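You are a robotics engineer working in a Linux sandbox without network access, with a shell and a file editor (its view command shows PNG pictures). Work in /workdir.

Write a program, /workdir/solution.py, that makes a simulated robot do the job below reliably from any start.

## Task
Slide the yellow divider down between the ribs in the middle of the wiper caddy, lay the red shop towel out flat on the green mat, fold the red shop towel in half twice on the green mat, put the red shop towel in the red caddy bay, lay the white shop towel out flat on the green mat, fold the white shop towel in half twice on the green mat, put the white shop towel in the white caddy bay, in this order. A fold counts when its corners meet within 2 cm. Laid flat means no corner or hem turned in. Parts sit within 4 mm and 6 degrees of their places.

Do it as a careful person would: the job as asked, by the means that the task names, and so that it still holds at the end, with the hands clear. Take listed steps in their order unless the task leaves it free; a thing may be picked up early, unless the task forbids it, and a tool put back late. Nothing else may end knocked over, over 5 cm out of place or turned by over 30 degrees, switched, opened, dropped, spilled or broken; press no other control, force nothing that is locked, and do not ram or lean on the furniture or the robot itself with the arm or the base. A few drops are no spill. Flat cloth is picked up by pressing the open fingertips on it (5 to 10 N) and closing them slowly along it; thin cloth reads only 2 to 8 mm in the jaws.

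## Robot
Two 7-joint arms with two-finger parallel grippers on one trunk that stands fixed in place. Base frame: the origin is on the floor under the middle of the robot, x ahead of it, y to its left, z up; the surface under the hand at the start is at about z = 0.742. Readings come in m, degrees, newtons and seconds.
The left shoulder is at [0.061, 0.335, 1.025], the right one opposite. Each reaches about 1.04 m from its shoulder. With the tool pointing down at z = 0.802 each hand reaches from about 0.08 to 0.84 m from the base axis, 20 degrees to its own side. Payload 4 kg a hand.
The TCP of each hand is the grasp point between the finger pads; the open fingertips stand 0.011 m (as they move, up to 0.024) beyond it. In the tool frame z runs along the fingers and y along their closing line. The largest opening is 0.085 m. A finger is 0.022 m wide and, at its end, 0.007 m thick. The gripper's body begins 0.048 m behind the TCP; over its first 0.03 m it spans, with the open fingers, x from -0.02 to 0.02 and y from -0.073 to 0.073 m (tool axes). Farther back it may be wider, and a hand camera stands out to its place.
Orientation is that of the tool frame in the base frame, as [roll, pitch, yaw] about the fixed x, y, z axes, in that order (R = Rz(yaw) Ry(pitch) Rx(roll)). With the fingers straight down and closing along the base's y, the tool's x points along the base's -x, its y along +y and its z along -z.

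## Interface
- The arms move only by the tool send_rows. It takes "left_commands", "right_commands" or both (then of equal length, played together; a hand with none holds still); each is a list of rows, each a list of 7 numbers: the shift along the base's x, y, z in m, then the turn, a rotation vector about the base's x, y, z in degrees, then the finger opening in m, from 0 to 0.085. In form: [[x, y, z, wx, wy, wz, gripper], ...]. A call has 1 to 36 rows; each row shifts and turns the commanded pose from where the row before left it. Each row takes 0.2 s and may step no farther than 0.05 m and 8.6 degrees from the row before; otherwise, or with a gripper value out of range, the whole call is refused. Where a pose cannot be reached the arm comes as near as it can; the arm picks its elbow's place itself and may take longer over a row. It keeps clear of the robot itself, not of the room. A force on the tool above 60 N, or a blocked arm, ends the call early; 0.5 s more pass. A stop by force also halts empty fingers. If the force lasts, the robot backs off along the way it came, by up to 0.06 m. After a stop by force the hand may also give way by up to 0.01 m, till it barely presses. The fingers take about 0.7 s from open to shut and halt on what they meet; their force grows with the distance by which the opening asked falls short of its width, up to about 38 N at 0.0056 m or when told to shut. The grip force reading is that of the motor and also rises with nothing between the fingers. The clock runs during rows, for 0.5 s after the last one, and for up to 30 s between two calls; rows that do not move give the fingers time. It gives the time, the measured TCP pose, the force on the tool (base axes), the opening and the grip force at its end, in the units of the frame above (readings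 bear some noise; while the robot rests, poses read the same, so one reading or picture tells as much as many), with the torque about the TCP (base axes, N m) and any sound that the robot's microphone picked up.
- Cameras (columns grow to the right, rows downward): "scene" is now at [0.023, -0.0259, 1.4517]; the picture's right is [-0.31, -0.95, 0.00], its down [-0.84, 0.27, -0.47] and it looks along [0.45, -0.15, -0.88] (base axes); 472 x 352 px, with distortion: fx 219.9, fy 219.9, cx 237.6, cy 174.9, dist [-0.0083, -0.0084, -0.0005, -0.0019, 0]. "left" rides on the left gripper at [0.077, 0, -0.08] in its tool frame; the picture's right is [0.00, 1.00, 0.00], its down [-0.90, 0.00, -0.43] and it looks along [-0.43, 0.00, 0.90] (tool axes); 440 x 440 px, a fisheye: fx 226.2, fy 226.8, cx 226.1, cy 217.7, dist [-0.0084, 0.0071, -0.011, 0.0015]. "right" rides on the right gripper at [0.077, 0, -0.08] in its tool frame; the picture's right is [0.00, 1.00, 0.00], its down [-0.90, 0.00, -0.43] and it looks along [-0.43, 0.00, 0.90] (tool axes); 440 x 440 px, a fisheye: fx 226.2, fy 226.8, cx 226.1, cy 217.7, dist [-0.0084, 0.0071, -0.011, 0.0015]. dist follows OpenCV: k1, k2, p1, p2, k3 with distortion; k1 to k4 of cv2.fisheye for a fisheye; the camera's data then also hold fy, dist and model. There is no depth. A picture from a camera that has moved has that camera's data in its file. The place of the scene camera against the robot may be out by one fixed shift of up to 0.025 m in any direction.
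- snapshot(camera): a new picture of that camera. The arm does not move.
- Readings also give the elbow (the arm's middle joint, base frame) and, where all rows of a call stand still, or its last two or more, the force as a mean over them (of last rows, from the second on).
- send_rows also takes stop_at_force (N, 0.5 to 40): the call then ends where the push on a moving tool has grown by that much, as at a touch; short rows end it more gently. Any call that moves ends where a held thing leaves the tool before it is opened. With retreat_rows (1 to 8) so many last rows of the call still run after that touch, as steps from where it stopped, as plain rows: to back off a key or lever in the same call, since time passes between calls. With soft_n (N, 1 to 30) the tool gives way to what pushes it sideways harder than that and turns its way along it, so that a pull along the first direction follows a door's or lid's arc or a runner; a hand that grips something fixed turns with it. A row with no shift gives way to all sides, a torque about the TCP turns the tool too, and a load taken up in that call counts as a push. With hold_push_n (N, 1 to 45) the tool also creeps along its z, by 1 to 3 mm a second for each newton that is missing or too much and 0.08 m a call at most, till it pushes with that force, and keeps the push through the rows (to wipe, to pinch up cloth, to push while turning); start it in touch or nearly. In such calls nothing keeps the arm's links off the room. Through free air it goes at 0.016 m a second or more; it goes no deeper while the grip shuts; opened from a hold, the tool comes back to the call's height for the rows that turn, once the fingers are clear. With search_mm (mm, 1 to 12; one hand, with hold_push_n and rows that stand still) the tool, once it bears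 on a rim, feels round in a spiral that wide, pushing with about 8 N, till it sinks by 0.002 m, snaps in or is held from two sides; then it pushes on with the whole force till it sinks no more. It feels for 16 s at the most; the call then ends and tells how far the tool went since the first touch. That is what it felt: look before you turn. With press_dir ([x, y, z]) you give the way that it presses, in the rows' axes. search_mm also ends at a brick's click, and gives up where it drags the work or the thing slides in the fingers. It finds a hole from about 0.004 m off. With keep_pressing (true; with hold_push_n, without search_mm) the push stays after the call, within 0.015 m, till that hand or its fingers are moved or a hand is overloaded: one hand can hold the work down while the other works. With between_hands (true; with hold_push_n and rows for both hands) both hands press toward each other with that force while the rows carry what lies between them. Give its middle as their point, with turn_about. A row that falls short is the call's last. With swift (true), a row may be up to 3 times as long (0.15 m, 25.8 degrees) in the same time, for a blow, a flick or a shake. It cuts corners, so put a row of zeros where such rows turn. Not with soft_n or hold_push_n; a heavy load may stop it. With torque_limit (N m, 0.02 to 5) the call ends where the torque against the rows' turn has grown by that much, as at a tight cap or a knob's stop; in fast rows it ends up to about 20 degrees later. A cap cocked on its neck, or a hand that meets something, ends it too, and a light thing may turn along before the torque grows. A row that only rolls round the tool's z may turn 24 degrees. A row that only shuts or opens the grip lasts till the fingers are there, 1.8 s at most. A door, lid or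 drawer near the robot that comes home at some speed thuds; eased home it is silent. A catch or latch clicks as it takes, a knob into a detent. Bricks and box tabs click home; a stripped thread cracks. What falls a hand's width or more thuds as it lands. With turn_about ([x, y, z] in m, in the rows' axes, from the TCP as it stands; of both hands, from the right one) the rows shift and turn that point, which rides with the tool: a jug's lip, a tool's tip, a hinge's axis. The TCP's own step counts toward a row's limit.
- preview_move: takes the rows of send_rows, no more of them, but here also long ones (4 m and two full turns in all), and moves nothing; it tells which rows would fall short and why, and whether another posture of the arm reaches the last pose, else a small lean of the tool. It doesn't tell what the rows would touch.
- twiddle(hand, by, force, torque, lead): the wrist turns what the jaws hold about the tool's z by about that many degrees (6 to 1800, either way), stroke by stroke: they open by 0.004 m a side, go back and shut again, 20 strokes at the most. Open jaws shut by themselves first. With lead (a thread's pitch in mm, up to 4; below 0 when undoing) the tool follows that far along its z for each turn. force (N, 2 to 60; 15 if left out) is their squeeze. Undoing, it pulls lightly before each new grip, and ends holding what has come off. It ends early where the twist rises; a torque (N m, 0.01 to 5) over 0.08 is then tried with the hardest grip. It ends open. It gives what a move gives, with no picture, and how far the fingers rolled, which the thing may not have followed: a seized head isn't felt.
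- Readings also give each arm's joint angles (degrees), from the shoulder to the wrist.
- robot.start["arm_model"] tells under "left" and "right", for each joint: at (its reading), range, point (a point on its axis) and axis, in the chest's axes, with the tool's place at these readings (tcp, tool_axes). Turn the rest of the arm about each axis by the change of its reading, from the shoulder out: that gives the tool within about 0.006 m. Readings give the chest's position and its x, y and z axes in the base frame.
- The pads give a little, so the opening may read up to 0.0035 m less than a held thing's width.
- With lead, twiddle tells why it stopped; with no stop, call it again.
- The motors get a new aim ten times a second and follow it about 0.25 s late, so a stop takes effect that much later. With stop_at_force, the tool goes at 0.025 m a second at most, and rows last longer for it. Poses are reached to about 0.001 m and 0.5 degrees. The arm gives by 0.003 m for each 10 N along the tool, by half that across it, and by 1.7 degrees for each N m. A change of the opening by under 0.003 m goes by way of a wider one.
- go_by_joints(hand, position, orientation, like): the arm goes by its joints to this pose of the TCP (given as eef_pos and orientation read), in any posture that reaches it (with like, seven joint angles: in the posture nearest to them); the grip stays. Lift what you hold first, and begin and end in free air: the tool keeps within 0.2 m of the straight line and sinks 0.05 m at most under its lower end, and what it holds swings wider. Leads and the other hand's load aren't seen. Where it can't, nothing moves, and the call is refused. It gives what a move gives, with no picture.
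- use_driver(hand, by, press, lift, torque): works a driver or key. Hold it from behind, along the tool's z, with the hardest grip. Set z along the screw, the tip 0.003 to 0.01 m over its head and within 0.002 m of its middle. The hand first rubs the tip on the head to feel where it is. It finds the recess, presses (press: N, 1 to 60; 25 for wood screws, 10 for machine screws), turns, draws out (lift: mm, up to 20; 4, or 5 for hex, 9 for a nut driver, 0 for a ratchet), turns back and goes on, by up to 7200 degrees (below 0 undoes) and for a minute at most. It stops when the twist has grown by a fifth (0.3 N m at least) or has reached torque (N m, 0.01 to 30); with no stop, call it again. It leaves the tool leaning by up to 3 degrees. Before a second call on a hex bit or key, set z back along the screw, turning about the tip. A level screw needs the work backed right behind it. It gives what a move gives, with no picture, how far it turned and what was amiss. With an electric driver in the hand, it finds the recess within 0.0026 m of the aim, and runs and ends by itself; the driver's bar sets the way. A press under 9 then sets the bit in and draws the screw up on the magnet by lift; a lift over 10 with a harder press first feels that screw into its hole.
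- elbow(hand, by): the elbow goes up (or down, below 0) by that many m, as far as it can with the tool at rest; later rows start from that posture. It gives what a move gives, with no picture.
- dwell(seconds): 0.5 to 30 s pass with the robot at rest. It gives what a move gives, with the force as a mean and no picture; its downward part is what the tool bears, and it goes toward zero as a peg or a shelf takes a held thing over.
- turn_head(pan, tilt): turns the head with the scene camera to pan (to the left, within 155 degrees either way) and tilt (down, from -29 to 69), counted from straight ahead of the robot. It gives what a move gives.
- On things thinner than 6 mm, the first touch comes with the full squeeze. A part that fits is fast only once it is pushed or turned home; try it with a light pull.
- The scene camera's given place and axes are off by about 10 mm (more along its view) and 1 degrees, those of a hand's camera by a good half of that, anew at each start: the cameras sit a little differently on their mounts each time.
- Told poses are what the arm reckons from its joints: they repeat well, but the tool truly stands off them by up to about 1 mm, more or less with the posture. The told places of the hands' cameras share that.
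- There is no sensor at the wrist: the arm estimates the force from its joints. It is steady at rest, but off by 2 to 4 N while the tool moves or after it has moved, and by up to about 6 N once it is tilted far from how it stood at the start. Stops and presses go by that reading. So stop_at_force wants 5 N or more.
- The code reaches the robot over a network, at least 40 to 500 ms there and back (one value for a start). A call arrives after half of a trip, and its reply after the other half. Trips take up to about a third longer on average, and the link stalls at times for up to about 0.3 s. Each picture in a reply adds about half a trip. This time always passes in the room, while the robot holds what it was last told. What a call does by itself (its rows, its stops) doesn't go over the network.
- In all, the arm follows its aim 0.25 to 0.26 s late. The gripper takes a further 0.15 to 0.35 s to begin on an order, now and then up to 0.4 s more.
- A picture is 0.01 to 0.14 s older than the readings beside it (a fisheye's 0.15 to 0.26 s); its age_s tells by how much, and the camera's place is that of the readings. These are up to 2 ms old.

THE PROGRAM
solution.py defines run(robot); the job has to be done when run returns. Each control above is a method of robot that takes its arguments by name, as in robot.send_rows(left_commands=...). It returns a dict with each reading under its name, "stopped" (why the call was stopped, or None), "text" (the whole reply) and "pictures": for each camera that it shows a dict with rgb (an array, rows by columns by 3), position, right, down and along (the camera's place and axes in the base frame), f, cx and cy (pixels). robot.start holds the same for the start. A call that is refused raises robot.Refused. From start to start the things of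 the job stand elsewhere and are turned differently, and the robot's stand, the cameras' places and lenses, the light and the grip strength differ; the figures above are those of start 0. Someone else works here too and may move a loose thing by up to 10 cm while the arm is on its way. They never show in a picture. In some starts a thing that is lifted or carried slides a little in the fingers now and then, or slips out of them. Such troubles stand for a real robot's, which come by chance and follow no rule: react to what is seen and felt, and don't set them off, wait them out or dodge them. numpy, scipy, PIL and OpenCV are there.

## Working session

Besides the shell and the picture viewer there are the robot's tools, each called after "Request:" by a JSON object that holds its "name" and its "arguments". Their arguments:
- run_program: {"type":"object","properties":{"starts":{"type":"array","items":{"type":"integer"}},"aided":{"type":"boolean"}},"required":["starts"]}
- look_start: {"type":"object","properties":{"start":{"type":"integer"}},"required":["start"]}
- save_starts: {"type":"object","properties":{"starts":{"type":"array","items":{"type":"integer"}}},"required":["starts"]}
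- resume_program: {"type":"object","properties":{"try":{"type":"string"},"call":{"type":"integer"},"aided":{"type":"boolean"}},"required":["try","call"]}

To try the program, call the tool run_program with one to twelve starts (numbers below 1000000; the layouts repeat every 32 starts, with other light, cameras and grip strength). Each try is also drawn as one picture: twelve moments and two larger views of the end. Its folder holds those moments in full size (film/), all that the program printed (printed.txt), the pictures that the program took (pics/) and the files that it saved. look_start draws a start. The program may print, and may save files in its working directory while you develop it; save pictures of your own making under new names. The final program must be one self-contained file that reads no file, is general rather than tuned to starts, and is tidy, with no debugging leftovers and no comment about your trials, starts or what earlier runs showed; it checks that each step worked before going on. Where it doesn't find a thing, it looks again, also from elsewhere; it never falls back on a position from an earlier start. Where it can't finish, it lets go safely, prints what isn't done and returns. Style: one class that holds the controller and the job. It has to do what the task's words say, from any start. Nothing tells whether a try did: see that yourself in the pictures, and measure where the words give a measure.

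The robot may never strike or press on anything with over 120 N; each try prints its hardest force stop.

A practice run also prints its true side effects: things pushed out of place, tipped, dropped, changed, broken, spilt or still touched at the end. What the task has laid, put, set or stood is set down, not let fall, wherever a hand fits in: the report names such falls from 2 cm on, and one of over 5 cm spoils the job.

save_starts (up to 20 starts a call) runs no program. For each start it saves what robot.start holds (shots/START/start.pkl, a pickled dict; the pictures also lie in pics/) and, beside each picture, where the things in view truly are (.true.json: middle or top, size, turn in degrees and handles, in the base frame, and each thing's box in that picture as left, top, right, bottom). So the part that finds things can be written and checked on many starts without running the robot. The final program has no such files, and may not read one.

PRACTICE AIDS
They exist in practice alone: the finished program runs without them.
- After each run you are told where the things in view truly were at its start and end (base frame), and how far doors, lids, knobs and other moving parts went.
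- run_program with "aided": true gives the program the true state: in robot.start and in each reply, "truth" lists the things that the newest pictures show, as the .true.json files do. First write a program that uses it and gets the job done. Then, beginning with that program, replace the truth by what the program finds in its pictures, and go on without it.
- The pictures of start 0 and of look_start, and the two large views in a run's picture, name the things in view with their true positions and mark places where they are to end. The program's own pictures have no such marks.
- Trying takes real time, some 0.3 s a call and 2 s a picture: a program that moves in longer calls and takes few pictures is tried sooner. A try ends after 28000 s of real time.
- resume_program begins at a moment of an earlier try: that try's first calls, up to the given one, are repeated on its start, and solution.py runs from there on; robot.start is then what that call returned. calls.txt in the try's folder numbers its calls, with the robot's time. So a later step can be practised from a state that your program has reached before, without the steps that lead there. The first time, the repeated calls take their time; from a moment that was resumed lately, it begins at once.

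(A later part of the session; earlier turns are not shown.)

```bash
cd /workdir && cat src/50_towel.py src/60_spread.py
```

```text
    # ------------------------------------------------------------------ seeing the towels

    def towel_in(self, view, colour):
        """The outline of the towel that lies on the table or the mat, or None."""
        cell = 0.002
        rgb, seen, places = self.top_view(view, self.on_mat(0.1, 0.15), 0.55, MAT_Z + 0.002, cell)
        bare = (self.mask_of(rgb, "table") | self.mask_of(rgb, "green")) & seen
        room = np.zeros(seen.shape, np.uint8)
        for patch in self.patches(cv2.erode(bare.astype(np.uint8), np.ones((3, 3))))[:1]:
            cv2.fillConvexPoly(room, cv2.convexHull(cv2.findNonZero(patch.astype(np.uint8))), 1)
        room = seen & (room > 0)
        if self.caddy is not None:
            away = self.unit(self.nearest_turn(self.caddy[2] + 90, self.bearing(self.caddy[:2] - self.mat[:2]), 180))
            room &= self.outside_box(places - 0.15 * away, self.caddy, CADDY_SIZE + 0.3) > 0.006
        cloth = (self.mask_of(rgb, colour) & room).astype(np.uint8)
        cloth = cv2.morphologyEx(cloth, cv2.MORPH_CLOSE, np.ones((3, 3)))
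        cloth = cv2.morphologyEx(cloth, cv2.MORPH_OPEN, np.ones((2, 2)), anchor=(0, 0))
        for patch in self.patches(cloth, 0.008 / cell ** 2):
            rim = (cv2.dilate(patch.astype(np.uint8), np.ones((9, 9))) > 0) & ~patch
            if bare[rim].mean() > 0.5 and cloth[patch].mean() > 0.75 and patch.sum() * cell ** 2 < 0.11:
                return self.outline_of(view, patch, places)
        return None

    def outline_of(self, view, patch, places):
        """The border of a patch of the top view, each point moved onto the edge in the picture."""
        contour = cv2.findContours(patch.astype(np.uint8), cv2.RETR_EXTERNAL, cv2.CHAIN_APPROX_NONE)[0][0]
        points = places[contour[:, 0, 1], contour[:, 0, 0]]
        along = np.roll(points, -3, axis=0) - np.roll(points, 3, axis=0)
        across = along[:, ::-1] * [1.0, -1.0] / (np.linalg.norm(along, axis=1, keepdims=True) + 1e-9)
        offsets = np.linspace(-0.007, 0.007, 29)
        probes = points[:, None] + offsets[:, None] * across[:, None]
        rgb, _ = self.sample(view, np.dstack([probes, np.full(probes.shape[:2], MAT_Z + 0.002)]))
        near, far = rgb[:, :3].mean(axis=1), rgb[:, -3:].mean(axis=1)
        share = np.einsum("ijk,ik->ij", rgb - near[:, None], far - near) / (np.sum((far - near) ** 2, axis=1) + 1e-6)[:, None]
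        shifts = [np.interp(0.5, np.maximum.accumulate(row), offsets) for row in share]
        return gaussian_filter1d(points + np.clip(shifts, -0.004, 0.004)[:, None] * across, 0.7, axis=0, mode="wrap")

    def locate_towel(self, colour, place=None, height=0.38):
        """The towel's outline, seen from above."""
        def finder(view):
            return self.towel_in(view, colour)

        if place is None:
            place = self.search(finder, colour + " towel", self.survey[::-1]).mean(axis=0)
        return self.look_down_on(place, height, finder, colour + " towel")[1]

    @staticmethod
    def area_of(outline):
        return cv2.contourArea(np.float32(outline * 1000)) * 1e-6

    @staticmethod
    def depth_in(outline, point):
        """How far a point lies inside an outline."""
        return cv2.pointPolygonTest(np.float32(outline * 1000), (1000 * float(point[0]), 1000 * float(point[1])), True) / 1000

    def corners_of(self, outline):
        """The largest quadrilateral in the outline's hull: far left, near left, near right, far right."""
        hull = outline[cv2.convexHull(np.float32(outline * 1000), returnPoints=False)[:, 0]]
        spans = hull[None] - hull[:, None]
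        areas = spans[:, :, None, 0] * spans[:, None, :, 1] - spans[:, :, None, 1] * spans[:, None, :, 0]
        first, third = np.unravel_index(np.argmax(np.ptp(areas, axis=2)), areas.shape[:2])
        corners = hull[[first, np.argmin(areas[first, third]), third, np.argmax(areas[first, third])]]
        return max((np.roll(corners, -k, axis=0) for k in range(4)),
                   key=lambda c: (c[0] + c[1] - c[2] - c[3])[1] + (c[0] + c[3] - c[1] - c[2])[0])

    @staticmethod
    def sides_of(corners):
        return np.linalg.norm(corners - np.roll(corners, -1, axis=0), axis=1)

    def overhang(self, outline):
        """How far an outline stands out over the mat's edge."""
        return self.outside_box(outline, self.mat, MAT_SIZE).max()

    def tip_angles(self, outline):
        """The angle of the outline at each of its four corners; one that is turned in is blunt."""
        ahead, behind = np.roll(outline, 7, axis=0) - outline, np.roll(outline, -7, axis=0) - outline
        cosines = np.sum(ahead * behind, axis=1) / np.linalg.norm(ahead, axis=1) / np.linalg.norm(behind, axis=1)
        return np.degrees(np.arccos([cosines[np.linalg.norm(outline - corner, axis=1) < 0.008].max()
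                                     for corner in self.corners_of(outline)]))

    def unevenness(self, outline):
        """How far the outline is from the whole square on the mat; up to 1 the towel lies flat."""
        return max((TOWEL_SIDE - self.sides_of(self.corners_of(outline)).min()) / 0.015,
                   (TOWEL_SIDE - np.sqrt(self.area_of(outline))) / 0.0095,
                   (self.tip_angles(outline).max() - 90) / 28, 1.2 + self.overhang(outline) / 0.01)

    # ------------------------------------------------------------------ pinching cloth

    def bite(self, outline, corner, outward, inward, tail):
        """Where the jaws' middle goes at a corner, with up to `tail` of cloth beyond the outer
        finger. The jaws close along `outward`, and `inward` leads from the corner along that hem."""
        offsets = np.arange(0.05, -0.15, -0.002)
        for aside in np.arange(0.009, 0.06, 0.003):
            on = np.array([self.depth_in(outline, corner + aside * inward + k * outward) > 0 for k in offsets])
            hem = int(np.argmax(on))
            spare = 0.002 * np.argmin(np.r_[on[hem:], False]) - PINCH_GAP - 0.006
            if spare >= 0.005:
                return corner + (aside + 0.004) * inward + (offsets[hem] - min(tail, spare) - PINCH_GAP / 2) * outward
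        return corner + 0.025 * (inward - outward)

    @staticmethod
    def fingertip(gap):
        """How far the fingertips stand beyond the TCP at this opening."""
        return FINGERTIP - 0.013 * (gap / OPEN) ** 2.5

    def tip_of(self, pose):
        return pose[:3] + self.rotation(pose).apply([0.0, 0.0, self.fingertip(pose[6])])

    def touching(self, hand, at, yaws, gap=PINCH_GAP, liked=0.0, tilt=(0.0, 0.0)):
        """The pose that sets both fingertips down at `at`. To reach it the hand may lean, but only
        about the jaws' closing line, since both fingers have to bear on the cloth."""
        poses = []
        for lean, yaw in itertools.product(sorted(range(-24, 46, 3), key=lambda lean: abs(lean - liked)), yaws):
            pose = np.r_[at, MAT_Z + 0.003, yaw, lean * self.unit(yaw) + tilt, gap]
            pose[:3] -= self.rotation(pose).apply([0.0, 0.0, self.fingertip(gap)])
            edge = np.clip(lean / 10, -1, 1) * FINGER_WIDTH / 2 * np.cos(np.radians(lean))
            pose[:3] += np.r_[-0.6 * edge * self.unit(yaw), FINGER_WIDTH / 2 * abs(np.sin(np.radians(lean)))]
            poses.append(pose)
        return min(poses, key=lambda pose: max(self.overreach(hand, pose), 0.003))

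    def still_there(self, hand, colour, outline):
        """Whether the hand's camera sees the towel where its outline was."""
        rgb, seen, places = self.top_view(self.shoot(hand), self.aim[hand], 0.09, MAT_Z + 0.006, 0.004)
        depth = np.apply_along_axis(lambda point: self.depth_in(outline, point), 2, places)
        bare = (self.mask_of(rgb, "table") | self.mask_of(rgb, "green"))[seen & (depth > 0.008)]
        cloth = self.mask_of(rgb, colour)[seen & (depth < -0.015) & (depth > -0.03)]
        return bare.sum() <= 0.1 * bare.size and cloth.sum() <= 0.35 * cloth.size

    def pinch(self, colour, outline, grasps, push=8.0, drift=(0.0, 0.0)):
        """Presses the open fingertips of one or both hands on the cloth and draws them together."""
        self.set_on(colour, outline, grasps)
        self.squeeze(grasps, push, drift)

    def set_on(self, colour, outline, grasps, waiting=None):
        """Sets the open fingertips down on the towel, after a look whether it has been moved."""
        goals = {hand: self.altered(grasps[hand], by=[0.0, 0.0, 0.06]) if hand in grasps else self.parking(hand)
                 for hand in HANDS if not self.holds_cloth(hand)}
        self.fly(settle=1, **{**goals, **(waiting or {})})
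        if not self.still_there(next(iter(grasps)), colour, outline):
            raise RuntimeError(f"the {colour} towel was not where it had been seen")
        self.move({**{hand: self.altered(pose, by=[0.0, 0.0, 0.012]) for hand, pose in grasps.items()}, "step": 0.02},
                  {**grasps, "step": 0.006})

    def squeeze(self, grasps, push, drift=(0.0, 0.0)):
        """Shuts the jaws slowly while they press on the cloth, then eases off and grips firmly."""
        width = max(self.aim[hand][6] for hand in grasps)
        for settle in (4, 1, 1):
            gap = max(map(self.gap, grasps))
            legs = [{**self.raised(grasps, 0.0, gap), "rows": settle}]
            for left in np.linspace(gap, 0.0, max(int(gap / SQUEEZE_STEP), 1) + 1)[1:]:
                shift = np.r_[np.multiply(drift, (gap - left) / width), self.fingertip(left) - self.fingertip(gap)]
                legs.append({hand: self.altered(self.aim[hand], by=shift, gap=left) for hand in grasps})
            if self.attempt(*legs, hold_push_n=push, press_dir=DOWN) or max(map(self.gap, grasps)) < 0.012:
                break
        self.take_hold(grasps)
        if min(map(self.gap, grasps)) < 0.001:
            raise RuntimeError("a pinch caught nothing")

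    def take_hold(self, hands):
        """Eases the shut fingers off the mat and makes them grip firmly."""
        eased = {hand: self.altered(self.aim[hand], z=self.measured(hand)[2] + 0.001, gap=0.0) for hand in hands}
        self.let_go({**eased, "rows": 2})
        for _ in range(2):
            weak = [hand for hand in hands if self.now[hand + "_grasp_force"] < 13]
            if weak:
                self.attempt({hand: self.altered(eased[hand], gap=self.gap(hand) + 0.0032) for hand in weak},
                             {hand: eased[hand] for hand in weak})
        for hand in hands:
            self.aim[hand][6] = 0.0

    def scoop(self, hand, colour, outline, edge, way, width, beyond, lean, push, drift):
        """Takes all layers at an edge that faces `way`: the inner finger holds them down, and the
        outer one scrapes over the mat from `beyond` the edge and curls them up."""
        out = self.unit(way)
        for _ in range(2):
            edge = edge + self.depth_in(outline, edge) * out
        yaw = self.nearest_turn(way + 90, 100 * SIDE[hand], 180)
        grasp = self.touching(hand, edge - (width / 2 - beyond) * out, [yaw], width, tilt=lean * out)
        self.pinch(colour, outline, {hand: grasp}, push, -drift * (width / 2 - 0.003) * out)

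    def holds_cloth(self, hand):
        return self.aim[hand][6] == 0.0 and self.gap(hand) > 0.0008

    def raised(self, hands, height, gap=None):
        return {hand: self.altered(self.aim[hand], by=[0.0, 0.0, height], gap=gap) for hand in hands}

    def carry(self, *legs):
        """Moves with cloth in the jaws, and checks that it is still there."""
        hands = [hand for hand in HANDS if any(hand in leg for leg in legs)]
        if not self.attempt(*legs) or min(map(self.gap, hands)) < 0.0008:
            raise RuntimeError(self.now["stopped"] or "the cloth could not be carried there")

    def let_go(self, *legs, **options):
        """Plays legs in which the jaws give up the cloth, also past a stop for that very reason."""
        for leg in legs:
            if not self.attempt(leg, **options) and "left the tool" in (self.now["stopped"] or ""):
                self.attempt(leg, **options)

    # ------------------------------------------------------------------ spreading with one hand

    def towel_place(self):
        """Where on the mat a flat towel is best in reach of both hands."""
        return self.on_mat(np.clip((0.533 - self.mat[0]) / 3, -0.015, 0.015), np.clip(-self.mat[1] / 5, 0.0, 0.028))

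    def tip_grasp(self, hand, outline, tip, outward, inward):
        outward = self.unit(self.bearing(outward))
        across = self.unit(self.nearest_turn(self.bearing(outward) + 90, self.bearing(inward), 180))
        yaws = [self.nearest_turn(self.bearing(outward) + 90, turn * SIDE[hand], 180) for turn in (80, 160)]
        return self.touching(hand, self.bite(outline, tip, outward, across, 0.006), yaws)

    def drag(self, colour, outline):
        """Draws the towel onto the mat by its leading corner, which pulls the hems there straight."""
        middle = outline.mean(axis=0)
        hand = "left" if middle[1] > self.mat[1] - 0.03 else "right"
        lead = -SIDE[hand] * self.unit(self.mat[2] + 90)
        way = 1 if (middle - self.mat[:2]) @ self.unit(self.mat[2]) < 0.08 else -1
        ahead = way * self.unit(self.mat[2])
        corner = max(self.corners_of(outline), key=lambda point: point @ (ahead + lead))
        outward = self.unit(self.bearing(corner - middle)) + 0.7 * lead
        self.pinch(colour, outline, {hand: self.tip_grasp(hand, outline, corner, outward, -ahead)})
        self.carry({**self.raised([hand], 0.05), "step": 0.025})
        end = self.towel_place() + (0.09 - 0.015 * way) * ahead + 0.115 * lead
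        entry = end - 0.235 * lead + np.clip((self.aim[hand][:2] - end) @ ahead, -0.2, 0.0) * ahead
        self.trail(hand, entry, 0.09, end)

    def shake_out(self, colour, outline, shunned):
        """Lifts the bunched towel by a tip till it hangs free, and trails it over the mat."""
        middle, choices = outline.mean(axis=0), []
        for hand, tip in itertools.product(HANDS, self.corners_of(outline)):
            grasp = self.tip_grasp(hand, outline, tip, tip - middle, self.mat[:2] - tip)
            score = np.linalg.norm(tip - middle) + (tip - middle) @ [-0.1, 0.1] + 0.02 * SIDE[hand]
            score -= 20 * self.overreach(hand, grasp) + max(self.overhang(tip[None]), 0.0)
            score -= 0.1 * sum(np.linalg.norm(tip - place) < 0.03 for place in shunned)
            choices.append((score, hand, grasp, tip))
        _, hand, grasp, tip = max(choices, key=lambda choice: choice[0])
        shunned.append(tip)
        self.pinch(colour, outline, {hand: grasp})
        self.carry({**self.raised([hand], 0.15), "step": 0.03})
        self.hang_and_trail(hand)

    def hang_and_trail(self, hand):
        start, end = (0.26, -0.16) if hand == "left" else (-0.18, 0.21)
        left = self.unit(self.mat[2] + 90)
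        self.trail(hand, self.towel_place() + start * left, 0.39, self.towel_place() + end * left)

    def trail(self, hand, entry, height, end):
        """Takes what the hand holds from over `entry` down to `end`, and lets it go there."""
        path = [[*entry, TOUCH_Z + height], [*(0.77 * end + 0.23 * entry), TOUCH_Z + 0.05], [*end, TOUCH_Z + 0.006]]
        self.attempt(*({hand: self.reach(hand, point, self.aim[hand][3], 0.0), "step": 0.035} for point in path))
        if self.aim[hand][2] > TOUCH_Z + 0.03:
            self.attempt({hand: self.reach(hand, path[-1], self.aim[hand][3], 0.0), "step": 0.035})
        self.let_go({**self.raised([hand], 0.0, PINCH_GAP), "rows": 3})

    # ------------------------------------------------------------------ spreading with both hands

    @staticmethod
    def splay(spacing):
        """How far both hands lean apart at this spacing, so that their cameras stay clear."""
        return np.clip((0.235 - spacing) / 0.0034, 0.0, 24.0)

    def pair_places(self, ahead, spacing):
        middle = self.towel_place() + ahead * self.unit(self.mat[2])
        return {hand: middle + SIDE[hand] * spacing / 2 * self.unit(self.mat[2] + 90) for hand in HANDS}

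    def pair_at(self, ahead, height, spacing, tilt=0.0):
        """Both hands side by side, `ahead` of the middle of the towel's place and this high over it."""
        yaws = {hand: self.mat[2] + 90 * SIDE[hand] for hand in HANDS}
        return {hand: self.reach(hand, [*at, TOUCH_Z + height], yaws[hand], 0.0,
                                 self.splay(spacing) * self.unit(yaws[hand]) + tilt * self.unit(self.mat[2]))
                for hand, at in self.pair_places(ahead, spacing).items()}

    def spacing_of(self, poses):
        """The distance between the fingertips of both hands in these poses."""
        return np.linalg.norm((self.tip_of(poses["left"]) - self.tip_of(poses["right"]))[:2])

    def hem_grasps(self, outline, ends, way):
        """The pinches at the left and right ends of a far hem (way 1) or a near one (way -1)."""
        along = self.bearing(ends[0] - ends[1])
        places = [self.bite(outline, end, way * self.unit(along - 90), -SIDE[hand] * self.unit(along), TAIL)
                  for hand, end in zip(HANDS, ends)]
        splay = self.splay(np.linalg.norm(places[0] - places[1]))
        return {hand: self.touching(hand, at, [along - 90 + 90 * SIDE[hand]], liked=splay)
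                for hand, at in zip(HANDS, places)}

    def choose_hem(self, outline, liked, shunned):
        """The way, the grasps and the middle of the edge that both hands can best take, or None."""
        choices = []
        for pair in itertools.combinations(self.corners_of(outline), 2):
            ends = np.array(sorted(pair, key=lambda point: -point[1]))
            along, length = self.bearing(ends[0] - ends[1]), np.linalg.norm(ends[0] - ends[1])
            if abs(along - 90) > 55 or length < 0.19 or self.overhang(ends) > 0.06:
                continue
            beyond = (outline - ends[0]) @ self.unit(along - 90)
            way = 1 if beyond.max() < -beyond.min() else -1
            grasps = self.hem_grasps(outline, ends, way)
            tried = sum(np.linalg.norm(ends.mean(axis=0) - place) < 0.03 for place in shunned)
            if tried < 2 and self.spacing_of(grasps) > 0.16 and max(self.overreach(hand, grasps[hand]) for hand in HANDS) < 0.004:
                cost = abs(along - 90) / 45 + (way != liked) + abs(length - TOWEL_SIDE) / 0.05 + 0.5 * tried
                choices.append((cost + (way * beyond).max() / 0.05, way, grasps, ends.mean(axis=0)))
        return min(choices, key=lambda choice: choice[0])[1:] if choices else None

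    def hang_and_lay(self, colour, outline, way, grasps):
        """Lifts the towel by two corners till it hangs free, draws it taut and lays it down."""
        spacing = self.spacing_of(grasps) - 0.012
        widest = TOWEL_SIDE - 0.023 if self.area_of(outline) > 0.8 * TOWEL_SIDE ** 2 else 0.36
        self.pinch(colour, outline, grasps)
        self.carry({**self.raised(HANDS, 0.03), "step": 0.015},
                   self.pair_at(0.0, 0.2, spacing), self.pair_at(-0.19 * way, 0.29, spacing), {"rows": 2})
        if spacing < widest:
            self.attempt({**self.pair_at(-0.19 * way, 0.29, widest), "step": 0.003}, stop_at_force=7)
        spacing = self.spacing_of(self.aim) - 0.005
        tilt, retreat = LANDING
        self.carry({**self.pair_at(-0.19 * way, 0.26, spacing), "step": 0.02},
                   {**self.pair_at(0.02 * way, 0.055, spacing, -tilt * way), "step": 0.03},
                   {**self.pair_at((0.087 - TAIL + retreat) * way, TAIL + 0.004, spacing, -tilt * way), "step": 0.015},
                   {"rows": 1}, {**self.pair_at((0.087 - TAIL) * way, 0.003, spacing, -tilt * way), "step": 0.008})
        self.stroke_out(way, spacing)

    def stroke_out(self, way, spacing):
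        """Presses the pinched hem on the mat and draws its pleat flat between the parting fingers."""
        def pressing(ahead, gap, wider=0.0):
            return {hand: self.touching(hand, at, [self.mat[2] + 90 * SIDE[hand]], gap, self.splay(spacing))
                    for hand, at in self.pair_places((ahead - TAIL) * way, spacing + wider).items()}

        self.carry(pressing(0.087, 0.0))
        self.attempt({**pressing(0.087, 0.0), "rows": 4}, {**pressing(0.125, 0.04, 0.003), "rows": 7, "ramp": True},
                     {**pressing(0.142, 0.068, 0.005), "rows": 6, "ramp": True}, {"rows": 2}, hold_push_n=7)
        self.let_go({**self.raised(HANDS, 0.03, 0.068), "step": 0.015})

    def pull_apart(self, ends, length):
        """Presses a fingertip on each end of a diagonal and draws it out to this length."""
        along = self.unit(self.bearing(ends[0] - ends[1]))
        stroke = (length - np.linalg.norm(ends[0] - ends[1])) / 2

        def tips(out, height=0.0):
            return {hand: self.reach(hand, [*(end + SIDE[hand] * (out - 0.033) * along), TOUCH_Z + height], 90 * SIDE[hand], 0.0)
                    for hand, end in zip(HANDS, ends)}

        self.fly(**tips(0.0, 0.025))
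        self.move({**tips(0.0), "step": 0.01})
        self.attempt({**tips(0.0), "rows": 4}, {**tips(stroke + 0.003), "step": 0.003}, {"rows": 1},
                     hold_push_n=8, press_dir=DOWN)
        self.move({**tips(stroke, -0.002)}, {**tips(stroke, 0.03), "step": 0.01})

    def square_up(self, colour, outline):
        """Draws out the short diagonal of a towel that lies askew; gives its new outline."""
        corners = self.corners_of(outline)
        short, long = sorted((corners[[0, 2]], corners[[1, 3]]), key=lambda ends: np.linalg.norm(ends[0] - ends[1]))
        if np.linalg.norm(long[0] - long[1]) - np.linalg.norm(short[0] - short[1]) < 0.012:
            return outline
        self.pull_apart(short, 0.428)
        return self.locate_towel(colour, outline.mean(axis=0))

    def give_up_cloth(self):
        """Lays down on the mat whatever cloth the hands hold, and opens them."""
        holding = [hand for hand in HANDS if self.holds_cloth(hand)]
        raised = [hand for hand in holding if self.aim[hand][2] > TOUCH_Z + 0.05]
        if len(raised) == 1:
            hand, other = raised[0], OTHER[raised[0]]
            self.attempt({other: self.altered(self.aim[other], z=max(self.aim[other][2], TRAVEL_Z), gap=OPEN)})
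            self.attempt({other: self.parking(other)})
            self.hang_and_trail(hand)
        elif raised:
            shift = self.towel_place() - (self.aim["left"][:2] + self.aim["right"][:2]) / 2
            self.attempt({**{hand: self.altered(self.aim[hand], by=shift, z=TOUCH_Z + 0.02) for hand in HANDS}, "step": 0.03})
        self.let_go({**{hand: self.altered(self.aim[hand], gap=max(self.aim[hand][6], PINCH_GAP))
                        for hand in HANDS}, "rows": 3})

    def spread(self, colour, outline):
        """Lays the towel out flat on the mat and gives its outline."""
        shunned, best, idle, way = [], 0.0, 0, 1
        for turn in range(24):
            if self.unevenness(outline) < 1.0 + 0.05 * max(turn - 8, 0):
                outline = self.square_up(colour, outline)
                if self.unevenness(outline) < 1.15 + 0.05 * max(turn - 8, 0):
                    return outline
            openness = self.area_of(outline) / TOWEL_SIDE ** 2
            idle = 0 if openness > min(best + 0.03, 0.75) else idle + 1
            best = max(best, openness)
            hem = self.choose_hem(outline, way, shunned) if idle < 4 else None
            try:
                if hem is not None:
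                    shunned.append(hem[2])
                    self.hang_and_lay(colour, outline, *hem[:2])
                elif self.overhang(outline.mean(axis=0)[None]) > 0.0:
                    self.drag(colour, outline)
                else:
                    best = 0.0
                    self.shake_out(colour, outline, shunned)
                place, way, shunned = self.towel_place(), 1 if hem is None else -hem[0], []
            except RuntimeError as trouble:
                print(f"Spreading the {colour} towel again: {trouble}")
                self.give_up_cloth()
                place = outline.mean(axis=0)
            outline = self.locate_towel(colour, place)
        raise RuntimeError(f"the {colour} towel could not be laid flat")
```

```bash
cd /workdir && cat src/20_camera.py; for f in dev/b4.py dev/b6.py dev/b7.py dev/var.py dev/devbase.py dev/e73.py dev/args.py; do echo "## $f"; cat $f; done; cat mk.sh ph.sh
```

```text
    # ------------------------------------------------------------------ cameras

    def shoot(self, camera):
        return self.view_of(camera, self.robot.snapshot(camera=camera)["pictures"][camera])

    def view_of(self, camera, picture):
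        """A picture with its camera's place, the pixels that show the room, and their tints."""
        view = dict(picture, camera=camera,
                    axes=np.array([picture["right"], picture["down"], picture["along"]], float))
        rgb = cv2.GaussianBlur(np.asarray(picture["rgb"], np.float32), (0, 0), 0.7)
        rows, columns = np.indices(rgb.shape[:2])
        free = np.ones(rgb.shape[:2], bool)
        if camera != "scene":
            aside, gap = np.abs(columns - picture["cx"]), self.gap(camera)
            free = (rows < 243) | ((aside < max(1300 * gap - 50, 600 * gap - 8)) & (rows < 345))
            free |= (aside > 48 + 950 * gap) & (rows < 285)
            free &= np.hypot(columns - picture["cx"], rows - picture["cy"]) < 240
        free[:2], free[-2:], free[:, :2], free[:, -2:] = False, False, False, False
        view["image"], view["free"] = rgb, free
        view["table"] = self.table_colour(view)
        return view

    @staticmethod
    def tint(rgb):
        logs = np.log(np.maximum(rgb, 0.0) + 3.0)
        return logs[..., [0, 2]] - logs[..., [1]]

    def table_colour(self, view):
        """The table top's colour in this picture, the reference for all other colours."""
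        rgb = view["image"][view["free"] & (view["image"][..., 1] > 50)]
        tints, centre = self.tint(rgb), TABLE_TINT
        for radius in (0.2, 0.12, 0.08):
            near = np.linalg.norm(tints - centre, axis=1) < radius
            if near.sum() < 200:
                return 130.0 * np.exp([centre[0], 0.0, centre[1]])
            centre = np.median(tints[near], axis=0)
        return np.median(rgb[near], axis=0)

    def placed(self, view, error=None):
        """The camera's place and axes, with the error of its mount taken out."""
        if error is None:
            error = self.mount_error.get(view["camera"], np.zeros(6))
        return (view["position"] + error[:3] @ view["axes"],
                Rotation.from_rotvec(error[3:]).as_matrix() @ view["axes"])

    def project(self, view, points):
        position, axes = self.placed(view)
        x, y, z = np.moveaxis((np.asarray(points, float) - position) @ axes.T, -1, 0)
        k = view["dist"]
        if view["model"] == "fisheye":
            radius = np.hypot(x, y) + 1e-12
            angle = np.arctan2(radius, z)
            scale = angle * np.polyval([k[3], k[2], k[1], k[0], 1.0], angle ** 2) / radius
        else:
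            z = np.maximum(z, 1e-6)
            scale = np.polyval([k[1], k[0], 1.0], np.minimum((x * x + y * y) / z ** 2, 2.5)) / z
        return np.stack([view["cx"] + view["f"] * x * scale, view["cy"] + view["fy"] * y * scale], -1)

    def rays(self, view, pixels, error=None):
        """The place of a hand's camera and the directions in which it sees these pixels."""
        position, axes = self.placed(view, error)
        offset = (np.asarray(pixels, float) - [view["cx"], view["cy"]]) / [view["f"], view["fy"]]
        radius = np.linalg.norm(offset, axis=-1, keepdims=True) + 1e-12
        angle, k = radius, view["dist"]
        for _ in range(5):
            angle = radius / np.polyval([k[3], k[2], k[1], k[0], 1.0], angle ** 2)
        return position, np.concatenate([offset / radius * np.sin(angle), np.cos(angle)], -1) @ axes

    def on_level(self, view, pixels, z, error=None):
        position, directions = self.rays(view, pixels, error)
        return position[:2] + directions[..., :2] * (z - position[2]) / directions[..., 2:]

    @staticmethod
    def read(view, pixels):
        """Colours (over the table's) at a 2D array of pixels, and where they show the room."""
        u, v = np.moveaxis(pixels.astype(np.float32), -1, 0)
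        rgb = cv2.remap(view["image"], u, v, cv2.INTER_LINEAR)
        seen = cv2.remap(view["free"].astype(np.uint8), u, v, cv2.INTER_NEAREST) > 0
        return rgb * (130.0 / view["table"]), seen

    def sample(self, view, points):
        return self.read(view, self.project(view, points))

    def top_view(self, view, centre, half, z, cell):
        """The picture as a map of the level z: its colours, what is seen, and the cells' places."""
        steps = np.arange(-half, half, cell)
        places = np.stack(np.meshgrid(centre[0] + steps, centre[1] + steps, indexing="ij"), -1)
        rgb, seen = self.sample(view, np.dstack([places, np.full(places.shape[:2], z)]))
        return rgb, seen, places

    def mask_of(self, rgb, colour):
        tints = self.tint(rgb)
        nearest = np.argmin([np.linalg.norm(tints - tint, axis=-1) for _, tint in TINTS], axis=0)
        return np.array([name == colour for name, _ in TINTS])[nearest] & (rgb.max(axis=-1) > 40)

    @staticmethod
    def patches(mask, least=1):
        """The connected parts of a mask with their holes filled, the largest first."""
        contours, _ = cv2.findContours(mask.astype(np.uint8), cv2.RETR_EXTERNAL, cv2.CHAIN_APPROX_NONE)
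        contours = sorted((c for c in contours if cv2.contourArea(c) >= least),
                          key=cv2.contourArea, reverse=True)
        return [cv2.drawContours(np.zeros(mask.shape, np.uint8), [c], -1, 1, -1) > 0 for c in contours]

    def box_of(self, points, near_turn=0.0):
        """Middle, size and turn of the least rectangle round the points, turned about as given."""
        _, _, turn = cv2.minAreaRect(np.asarray(points, np.float32) * 1000)
        turn = self.nearest_turn(turn, near_turn, 90.0)
        axes = np.array([self.unit(turn), self.unit(turn + 90)])
        low, high = (points @ axes.T).min(axis=0), (points @ axes.T).max(axis=0)
        return (low + high) / 2 @ axes, high - low, turn

    def sharpen(self, view, pixels, across):
        """Moves pixels along `across` onto the edge there. Gives those that lie on a clear edge,
        and the colours beyond it."""
        across = across / (np.linalg.norm(across, axis=1, keepdims=True) + 1e-12)
        offsets = np.linspace(-4.0, 4.0, 33)
        rgb, seen = self.read(view, pixels[:, None] + offsets[:, None] * across[:, None])
        near, far = rgb[:, :4].mean(axis=1), rgb[:, -4:].mean(axis=1)
        contrast = np.linalg.norm(far - near, axis=1)
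        clear = seen.all(axis=1) & (contrast > 25)
        share = np.einsum("ijk,ik->ij", rgb - near[:, None], far - near)[clear] / contrast[clear, None] ** 2
        crossing = [np.interp(0.5, np.maximum.accumulate(row), offsets) for row in share]
        return pixels[clear] + np.reshape(crossing, (-1, 1)) * across[clear], far[clear]

    def border(self, view, mask, every=1):
        """The pixels on the outer border of a mask of the picture, and the colours beyond them."""
        contours, _ = cv2.findContours(mask.astype(np.uint8), cv2.RETR_EXTERNAL, cv2.CHAIN_APPROX_NONE)
        pixels = [contour[::every, 0] for contour in contours if len(contour) > 12]
        if not pixels:
            return np.zeros((0, 2)), np.zeros((0, 3))
        u, v = np.vstack(pixels).T
        down, right = np.gradient(cv2.GaussianBlur(mask.astype(np.float32), (0, 0), 2.0))
        return self.sharpen(view, np.stack([u, v], -1).astype(float), -np.stack([right[v, u], down[v, u]], -1))

    def coloured(self, view, colour):
        """The mask of the picture's pixels that have this colour."""
        return self.mask_of(view["image"] * (130.0 / view["table"]), colour) & view["free"]

    def outside_box(self, points, box, size):
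        """How far level points lie outside a rectangle (x, y, turn); below 0 inside it."""
        axes = np.array([self.unit(box[2]), self.unit(box[2] + 90)])
        return (np.abs((points - box[:2]) @ axes.T) - np.asarray(size) / 2).max(axis=-1)

    def looking_at(self, hand, target, height, yaw=None):
        """The pose whose camera stands `height` above the mat's level, over the target."""
        yaw = 90.0 * SIDE[hand] if yaw is None else yaw
        at = np.asarray(target[:2]) + (0.077 - 0.03 * height) * self.unit(yaw)
        return self.reach(hand, [*at, MAT_Z + height - 0.08], yaw, OPEN, pivot=height - 0.08)

    def look(self, hand, pose):
        self.fly(settle=2, **{hand: pose, OTHER[hand]: self.parking(OTHER[hand])})
        return self.shoot(hand)

## dev/b4.py


import random, inspect
G = globals()
LIMIT = 760
def vary(j, **choices):
    picked = {k: random.choice(v) for k, v in choices.items()}
    G.update(picked); j.log('   VAR', picked)
def layers(j, tag):
    t = j.T(j.colour + ' shop towel')
    if not t: return
    a = 1000 * np.array(t['own_corners'])
    if tag == 'flat':
        m = a.mean(axis=0); ang = np.degrees(np.arctan2(a[:, 1] - m[1], a[:, 0] - m[0]))
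        j.order = list(np.argsort(ang))
        j.log('   PHASE flat', j.colour, 't', j.robot.t, 'sides', np.linalg.norm(a - np.roll(a, -1, 0), axis=1).round(), 'diag', np.round([np.linalg.norm(a[0] - a[2]), np.linalg.norm(a[1] - a[3])]), 'z', (a[:, 2] - 742).round(), 'top', t['top_z'], 'open', t['lies_open'])
        return
    a = a[j.order]; d = sorted(np.linalg.norm(p - q) for p, q in itertools.combinations(a, 2)); m = a.mean(axis=0)
    f = lambda v: '[' + ' '.join('%3.0f' % x for x in v) + ']'
    j.log('   PHASE', tag, 'max %.0f' % (d[1] if tag == 'F1' else d[-1]), 'x', f(a[:, 0] - m[0]), 'y', f(a[:, 1] - m[1]), 'z', f(a[:, 2] - 742), 'at', f(m[:2]), 'top', t['top_z'], t['lies_open'], 'gap %.1f %.1f' % (1000 * j.gap('left'), 1000 * j.gap('right')))
def wrap(name, tag=None, after=None, **choices):
    base = getattr(Dev, name)
    def f(s, *a, **k):
        if choices: vary(s, **choices)
        if a and isinstance(a[0], str) and a[0] in ('red', 'white'): s.colour = a[0]
        s.log('   DO', name, 't', s.robot.t)
        if s.robot.t > LIMIT and name in ('hang_and_lay', 'drag', 'shake_out', 'insert_divider'): raise TimeoutError
        try: r = base(s, *a, **k)
        except RuntimeError as e:
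            s.log('   TROUBLE in', name, e); raise
        if tag: layers(s, tag)
        if after: after(s)
        return r
    setattr(Dev, name, f)
def carry(s, *legs):
    who, up = [f.function for f in inspect.stack(0)[1:3]]
    second = who == 'halve' and up == 'fold_again'
    if second and len(legs) == 4: s.shoot('right'); s.shoot('left'); layers(s, 'pinched')
    if who == 'stow' and len(legs) == 3: s.shoot('right'); layers(s, 'taken')
    TowelJob.carry(s, *legs)
    if who == 'stow': s.shoot('right'); layers(s, {3: 'lifted', 2: 'hung'}.get(len(legs), 'in'))
    if second: s.shoot('right'); layers(s, 'hanging' if len(legs) == 4 else 'laid')
Dev.carry = carry
def squeeze(s, *a, **k):
    if inspect.stack(0)[1].function == 'fold_again': s.shoot('right'); layers(s, 'peeled')
    TowelJob.squeeze(s, *a, **k)
Dev.squeeze = squeeze
Dev.unevenness = lambda s, o: s.log('   unevenness =', TowelJob.unevenness(s, o)) or TowelJob.unevenness(s, o)
trace('is_folded', 'divider_is_seated', 'slide_in', 'line_up', 'choose_hold', 'divider_between', 'pick_up_fallen')
def setup(F1={}, F2={}, ST={}):
    for n in ('hang_and_lay', 'drag', 'shake_out', 'pull_apart', 'insert_divider', 'level_divider', 'stand_up', 'locate_caddy', 'withdraw'): wrap(n)
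    wrap('spread', 'flat'); wrap('fold_once', 'F1', **F1); wrap('fold_again', 'F2', **F2); wrap('stow', 'stowed', **ST)
def run(robot):
    j = Dev(robot)
    try:
        j.work()
        j.log('DONE t', j.robot.t)
    except Exception:
        j.log(traceback.format_exc())
        j.withdraw()
## dev/b6.py

LIMIT = 470
def note(s, tag, cam='right'):
    s.shoot(cam); layers(s, tag)
def carry(s, *legs):
    who, up = [f.function for f in inspect.stack(0)[1:3]]
    second = who == 'halve' and up == 'fold_again'
    if second and len(legs) == 4: note(s, 'pinched')
    if who == 'stow' and len(legs) == 3: note(s, 'taken')
    TowelJob.carry(s, *legs)
    if who == 'fold_again': note(s, 'ridge')
    if who == 'stow': note(s, {3: 'lifted', 2: 'hung'}.get(len(legs), 'in'))
    if second: note(s, 'hanging' if len(legs) == 4 else 'laid')
Dev.carry = carry
Dev.squeeze = TowelJob.squeeze
def put_away(s, colour):
    o = s.spread(colour, s.locate_towel(colour))
    for step in (s.fold_once, s.fold_again):
        for _ in range(2):
            try:
                o = step(colour, o); break
            except RuntimeError:
                s.give_up_cloth(); o = s.locate_towel(colour, o.mean(axis=0))
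    s.is_folded(o, 2)
    s.locate_caddy()
    s.stow(colour, o)
Dev.put_away = put_away
setup()
## dev/b7.py

LIMIT = 190
def note(s, tag, cam='right'):
    s.shoot(cam); layers(s, tag)
def carry(s, *legs):
    who, up = [f.function for f in inspect.stack(0)[1:3]]
    second = who == 'halve' and up == 'fold_again'
    if second and len(legs) == 4: note(s, 'pinched')
    if who == 'stow' and len(legs) == 3: note(s, 'taken')
    TowelJob.carry(s, *legs)
    if who == 'stow': note(s, {3: 'lifted', 2: 'hung'}.get(len(legs), 'in'))
    if second and len(legs) == 4: note(s, 'hanging')
Dev.carry = carry
Dev.squeeze = TowelJob.squeeze
def hem_marks(s, *a):
    r = TowelJob.hem_marks(s, *a); layers(s, 'marks%s' % (1000 * r).round().astype(int)); return r
Dev.hem_marks = hem_marks
setup()
def run(robot):
    j = Dev(robot); k = BATCH.index(which(robot)) if which(robot) in BATCH else 0; colour = j.colour = 'red'
    picked = {name: v[(k // every) % len(v)] for name, (every, v) in VARY.items()}; G.update(picked); j.log('   VAR', picked)
    try:
        j.get_bearings(); j.locate_caddy()
        o = j.spread(colour, j.locate_towel(colour))
        for step in (j.fold_once, j.fold_again):
            for _ in range(2):
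                try:
                    o = step(colour, o); break
                except RuntimeError:
                    j.give_up_cloth(); o = j.locate_towel(colour, o.mean(axis=0))
        a = np.array(j.T(colour + ' shop towel')['own_corners'])
        if max(np.linalg.norm(p - q) for p, q in itertools.combinations(a, 2)) < 0.06: j.stow(colour, o)
    except Exception:
        j.log(traceback.format_exc())
## dev/var.py
BATCH = [0,1,2,3,6,7,9,14,15,18,21,23]
VARY = dict(DRAWN_IN=(1, [0.01, 0.018]), HEM_PUSH=(2, [6.0, 10.0]), HEM_GAP=(4, [0.06, 0.07, 0.052]), STOW_ASIDE=(3, [0.012, 0.028]))
## dev/devbase.py


import time, traceback, pickle
np.set_printoptions(precision=4, suppress=True, linewidth=220)


class Spy:
    """Counts and logs the robot's calls."""
    def __init__(s, robot, log):
        s._r = robot; s._log = log; s.n = 0; s.start = robot.start; s.Refused = robot.Refused; s.truth = {}; s.t = 0
        s.see(robot.start)
    def see(s, r):
        for t in r.get('truth', []) or []:
            s.truth[t['name']] = t
    def __getattr__(s, name):
        f = getattr(s._r, name)
        def call(**kw):
            r = f(**kw); s.n += 1; s.see(r); s.t = r.get('t', s.t)
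            if name != 'snapshot' and 't' in r:
                import inspect
                who = [x.function for x in inspect.stack(0)[1:7] if x.function not in ('attempt', 'move', 'call')][:2]
                out = f"[{s.n}] t={r['t']} {'<'.join(who)}"
                for h in HANDS:
                    if h + '_commands' in kw or kw.get('hand') == h:
                        out += f" | {h[0]}{len(kw.get(h + '_commands', []))} {r[h+'_eef_pos']} F={r[h+'_wrist_force']} gap={r[h+'_finger_gap']*1000:.1f} g={r[h+'_grasp_force']} j7={r[h+'_joint angles'][6]:.0f}"
                extra = [l for l in r['text'].split('\n') if not l.startswith(('t:', 'left_', 'right_', 'chest', 'head', 'left joints allow', 'right joints allow', 'stops so far'))]
                s._log(out, *(['!!'] + extra if extra else []))
            return r
        return call


class Dev(TowelJob):
    def __init__(s, robot):
        s.logf = open('log.txt', 'w')
        spy = Spy(robot, s.log)
        if 'left_eef_pos' not in robot.start:
            spy.start = spy.dwell(seconds=0.5)
        super().__init__(spy)
        s.shots = 0
    def log(s, *a):
        print(*a, file=s.logf, flush=True)
    def resume(s):
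        for h in HANDS:
            g = 0.0 if s.now[h + '_grasp_force'] > 6 else min(OPEN, s.gap(h))
            s.aim[h] = s.measured(h, SIDE[h] * (145 - s.now[h + '_joint angles'][6]), g)
    def shoot(s, camera):
        v = super().shoot(camera)
        s.keep(v)
        return v
    def keep(s, v):
        import inspect
        who = inspect.stack(0)[2].function
        if who in ('_phase', 'state'): who += '_' + inspect.stack(0)[2].frame.f_locals['tag'].replace(' ', '')
        if who == 'look' and inspect.stack(0)[4].function == 'close_look': who += '_' + inspect.stack(0)[4].frame.f_locals['tag']
        if who == 'look' and inspect.stack(0)[3].function == 'stow': who += '_stowed'
        d = {k: x for k, x in v.items() if k not in ('image', 'free')}
        d.update(truth=dict(s.robot.truth), mount=dict(s.mount_error), mat=s.mat, caddy=s.caddy, gaps={h: s.gap(h) for h in HANDS}, aim={h: s.aim[h].copy() for h in HANDS}, now={k: x for k, x in s.now.items() if k not in ('pictures', 'truth', 'text')}, who=who)
        pickle.dump(d, open(f'v{s.robot.n:04d}_{v["camera"]}_{who}.pkl', 'wb'))
        s.log(f'[{s.robot.n}] shoot', v['camera'], who)
    def locate_towel(s, colour, *a):
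        o = super().locate_towel(colour, *a); s.tw(colour, 'seen'); return o
    def T(s, name):
        return s.robot.truth.get(name)
    def tw(s, name, tag=''):
        t = s.T(name + ' shop towel')
        if t:
            s.log('   TRUTH', tag, name, t['own_corners'], 'open', t['lies_open'], 'top', t['top_z'])
            return np.array(t['own_corners'])


def trace(*names):
    for name in names:
        def make(name):
            base = getattr(TowelJob, name)
            def wrapped(s, *a, **k):
                r = base(s, *a, **k)
                def short(x):
                    if isinstance(x, Rotation): return str(np.round(x.as_euler('xyz', degrees=True), 2))
                    if isinstance(x, (tuple, list)): return '(' + ', '.join(short(y) for y in x) + ')'
                    if isinstance(x, dict): return '{..}'
                    if isinstance(x, np.ndarray) and x.size > 24: return f'<{x.shape}>'
                    if isinstance(x, float): return f'{x:.4f}'
                    return str(x).replace('\n', '')
                s.log(f'   >> {name}{short(a)} = {short(r)}')
                return r
            return wrapped
        setattr(Dev, name, make(name))
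## dev/e73.py

def run(robot):
    j = resumed(robot); j.colour = colour = COLOUR
    try:
        o = j.towel_in(j.shoot('right'), colour); layers(j, 'flat')
        o = j.fold_again(colour, j.fold_once(colour, o))
        a = np.array(j.T(colour + ' shop towel')['own_corners'])
        if max(np.linalg.norm(p - q) for p, q in itertools.combinations(a, 2)) < 0.04 or MOCK: j.stow(colour, o)
    except Exception:
        j.log(traceback.format_exc())
## dev/args.py
COLOUR='red'
#!/bin/bash
# mk.sh experiment-files...
cd /workdir; cat src/[0-8]*.py dev/devbase.py dev/which.py "$@" > solution.py; python3 -m py_compile solution.py; date
#!/bin/bash
cd /workdir; date; d=$(ls runs | tail -1 | cut -c1-3); for r in runs/${d}_*; do echo "== $r"; grep -h "${1:-PHASE\|TROUBLE\|DONE\|Error\|GAPS\|VAR}" $r/log.txt | cut -c4-${2:-130}; done
```

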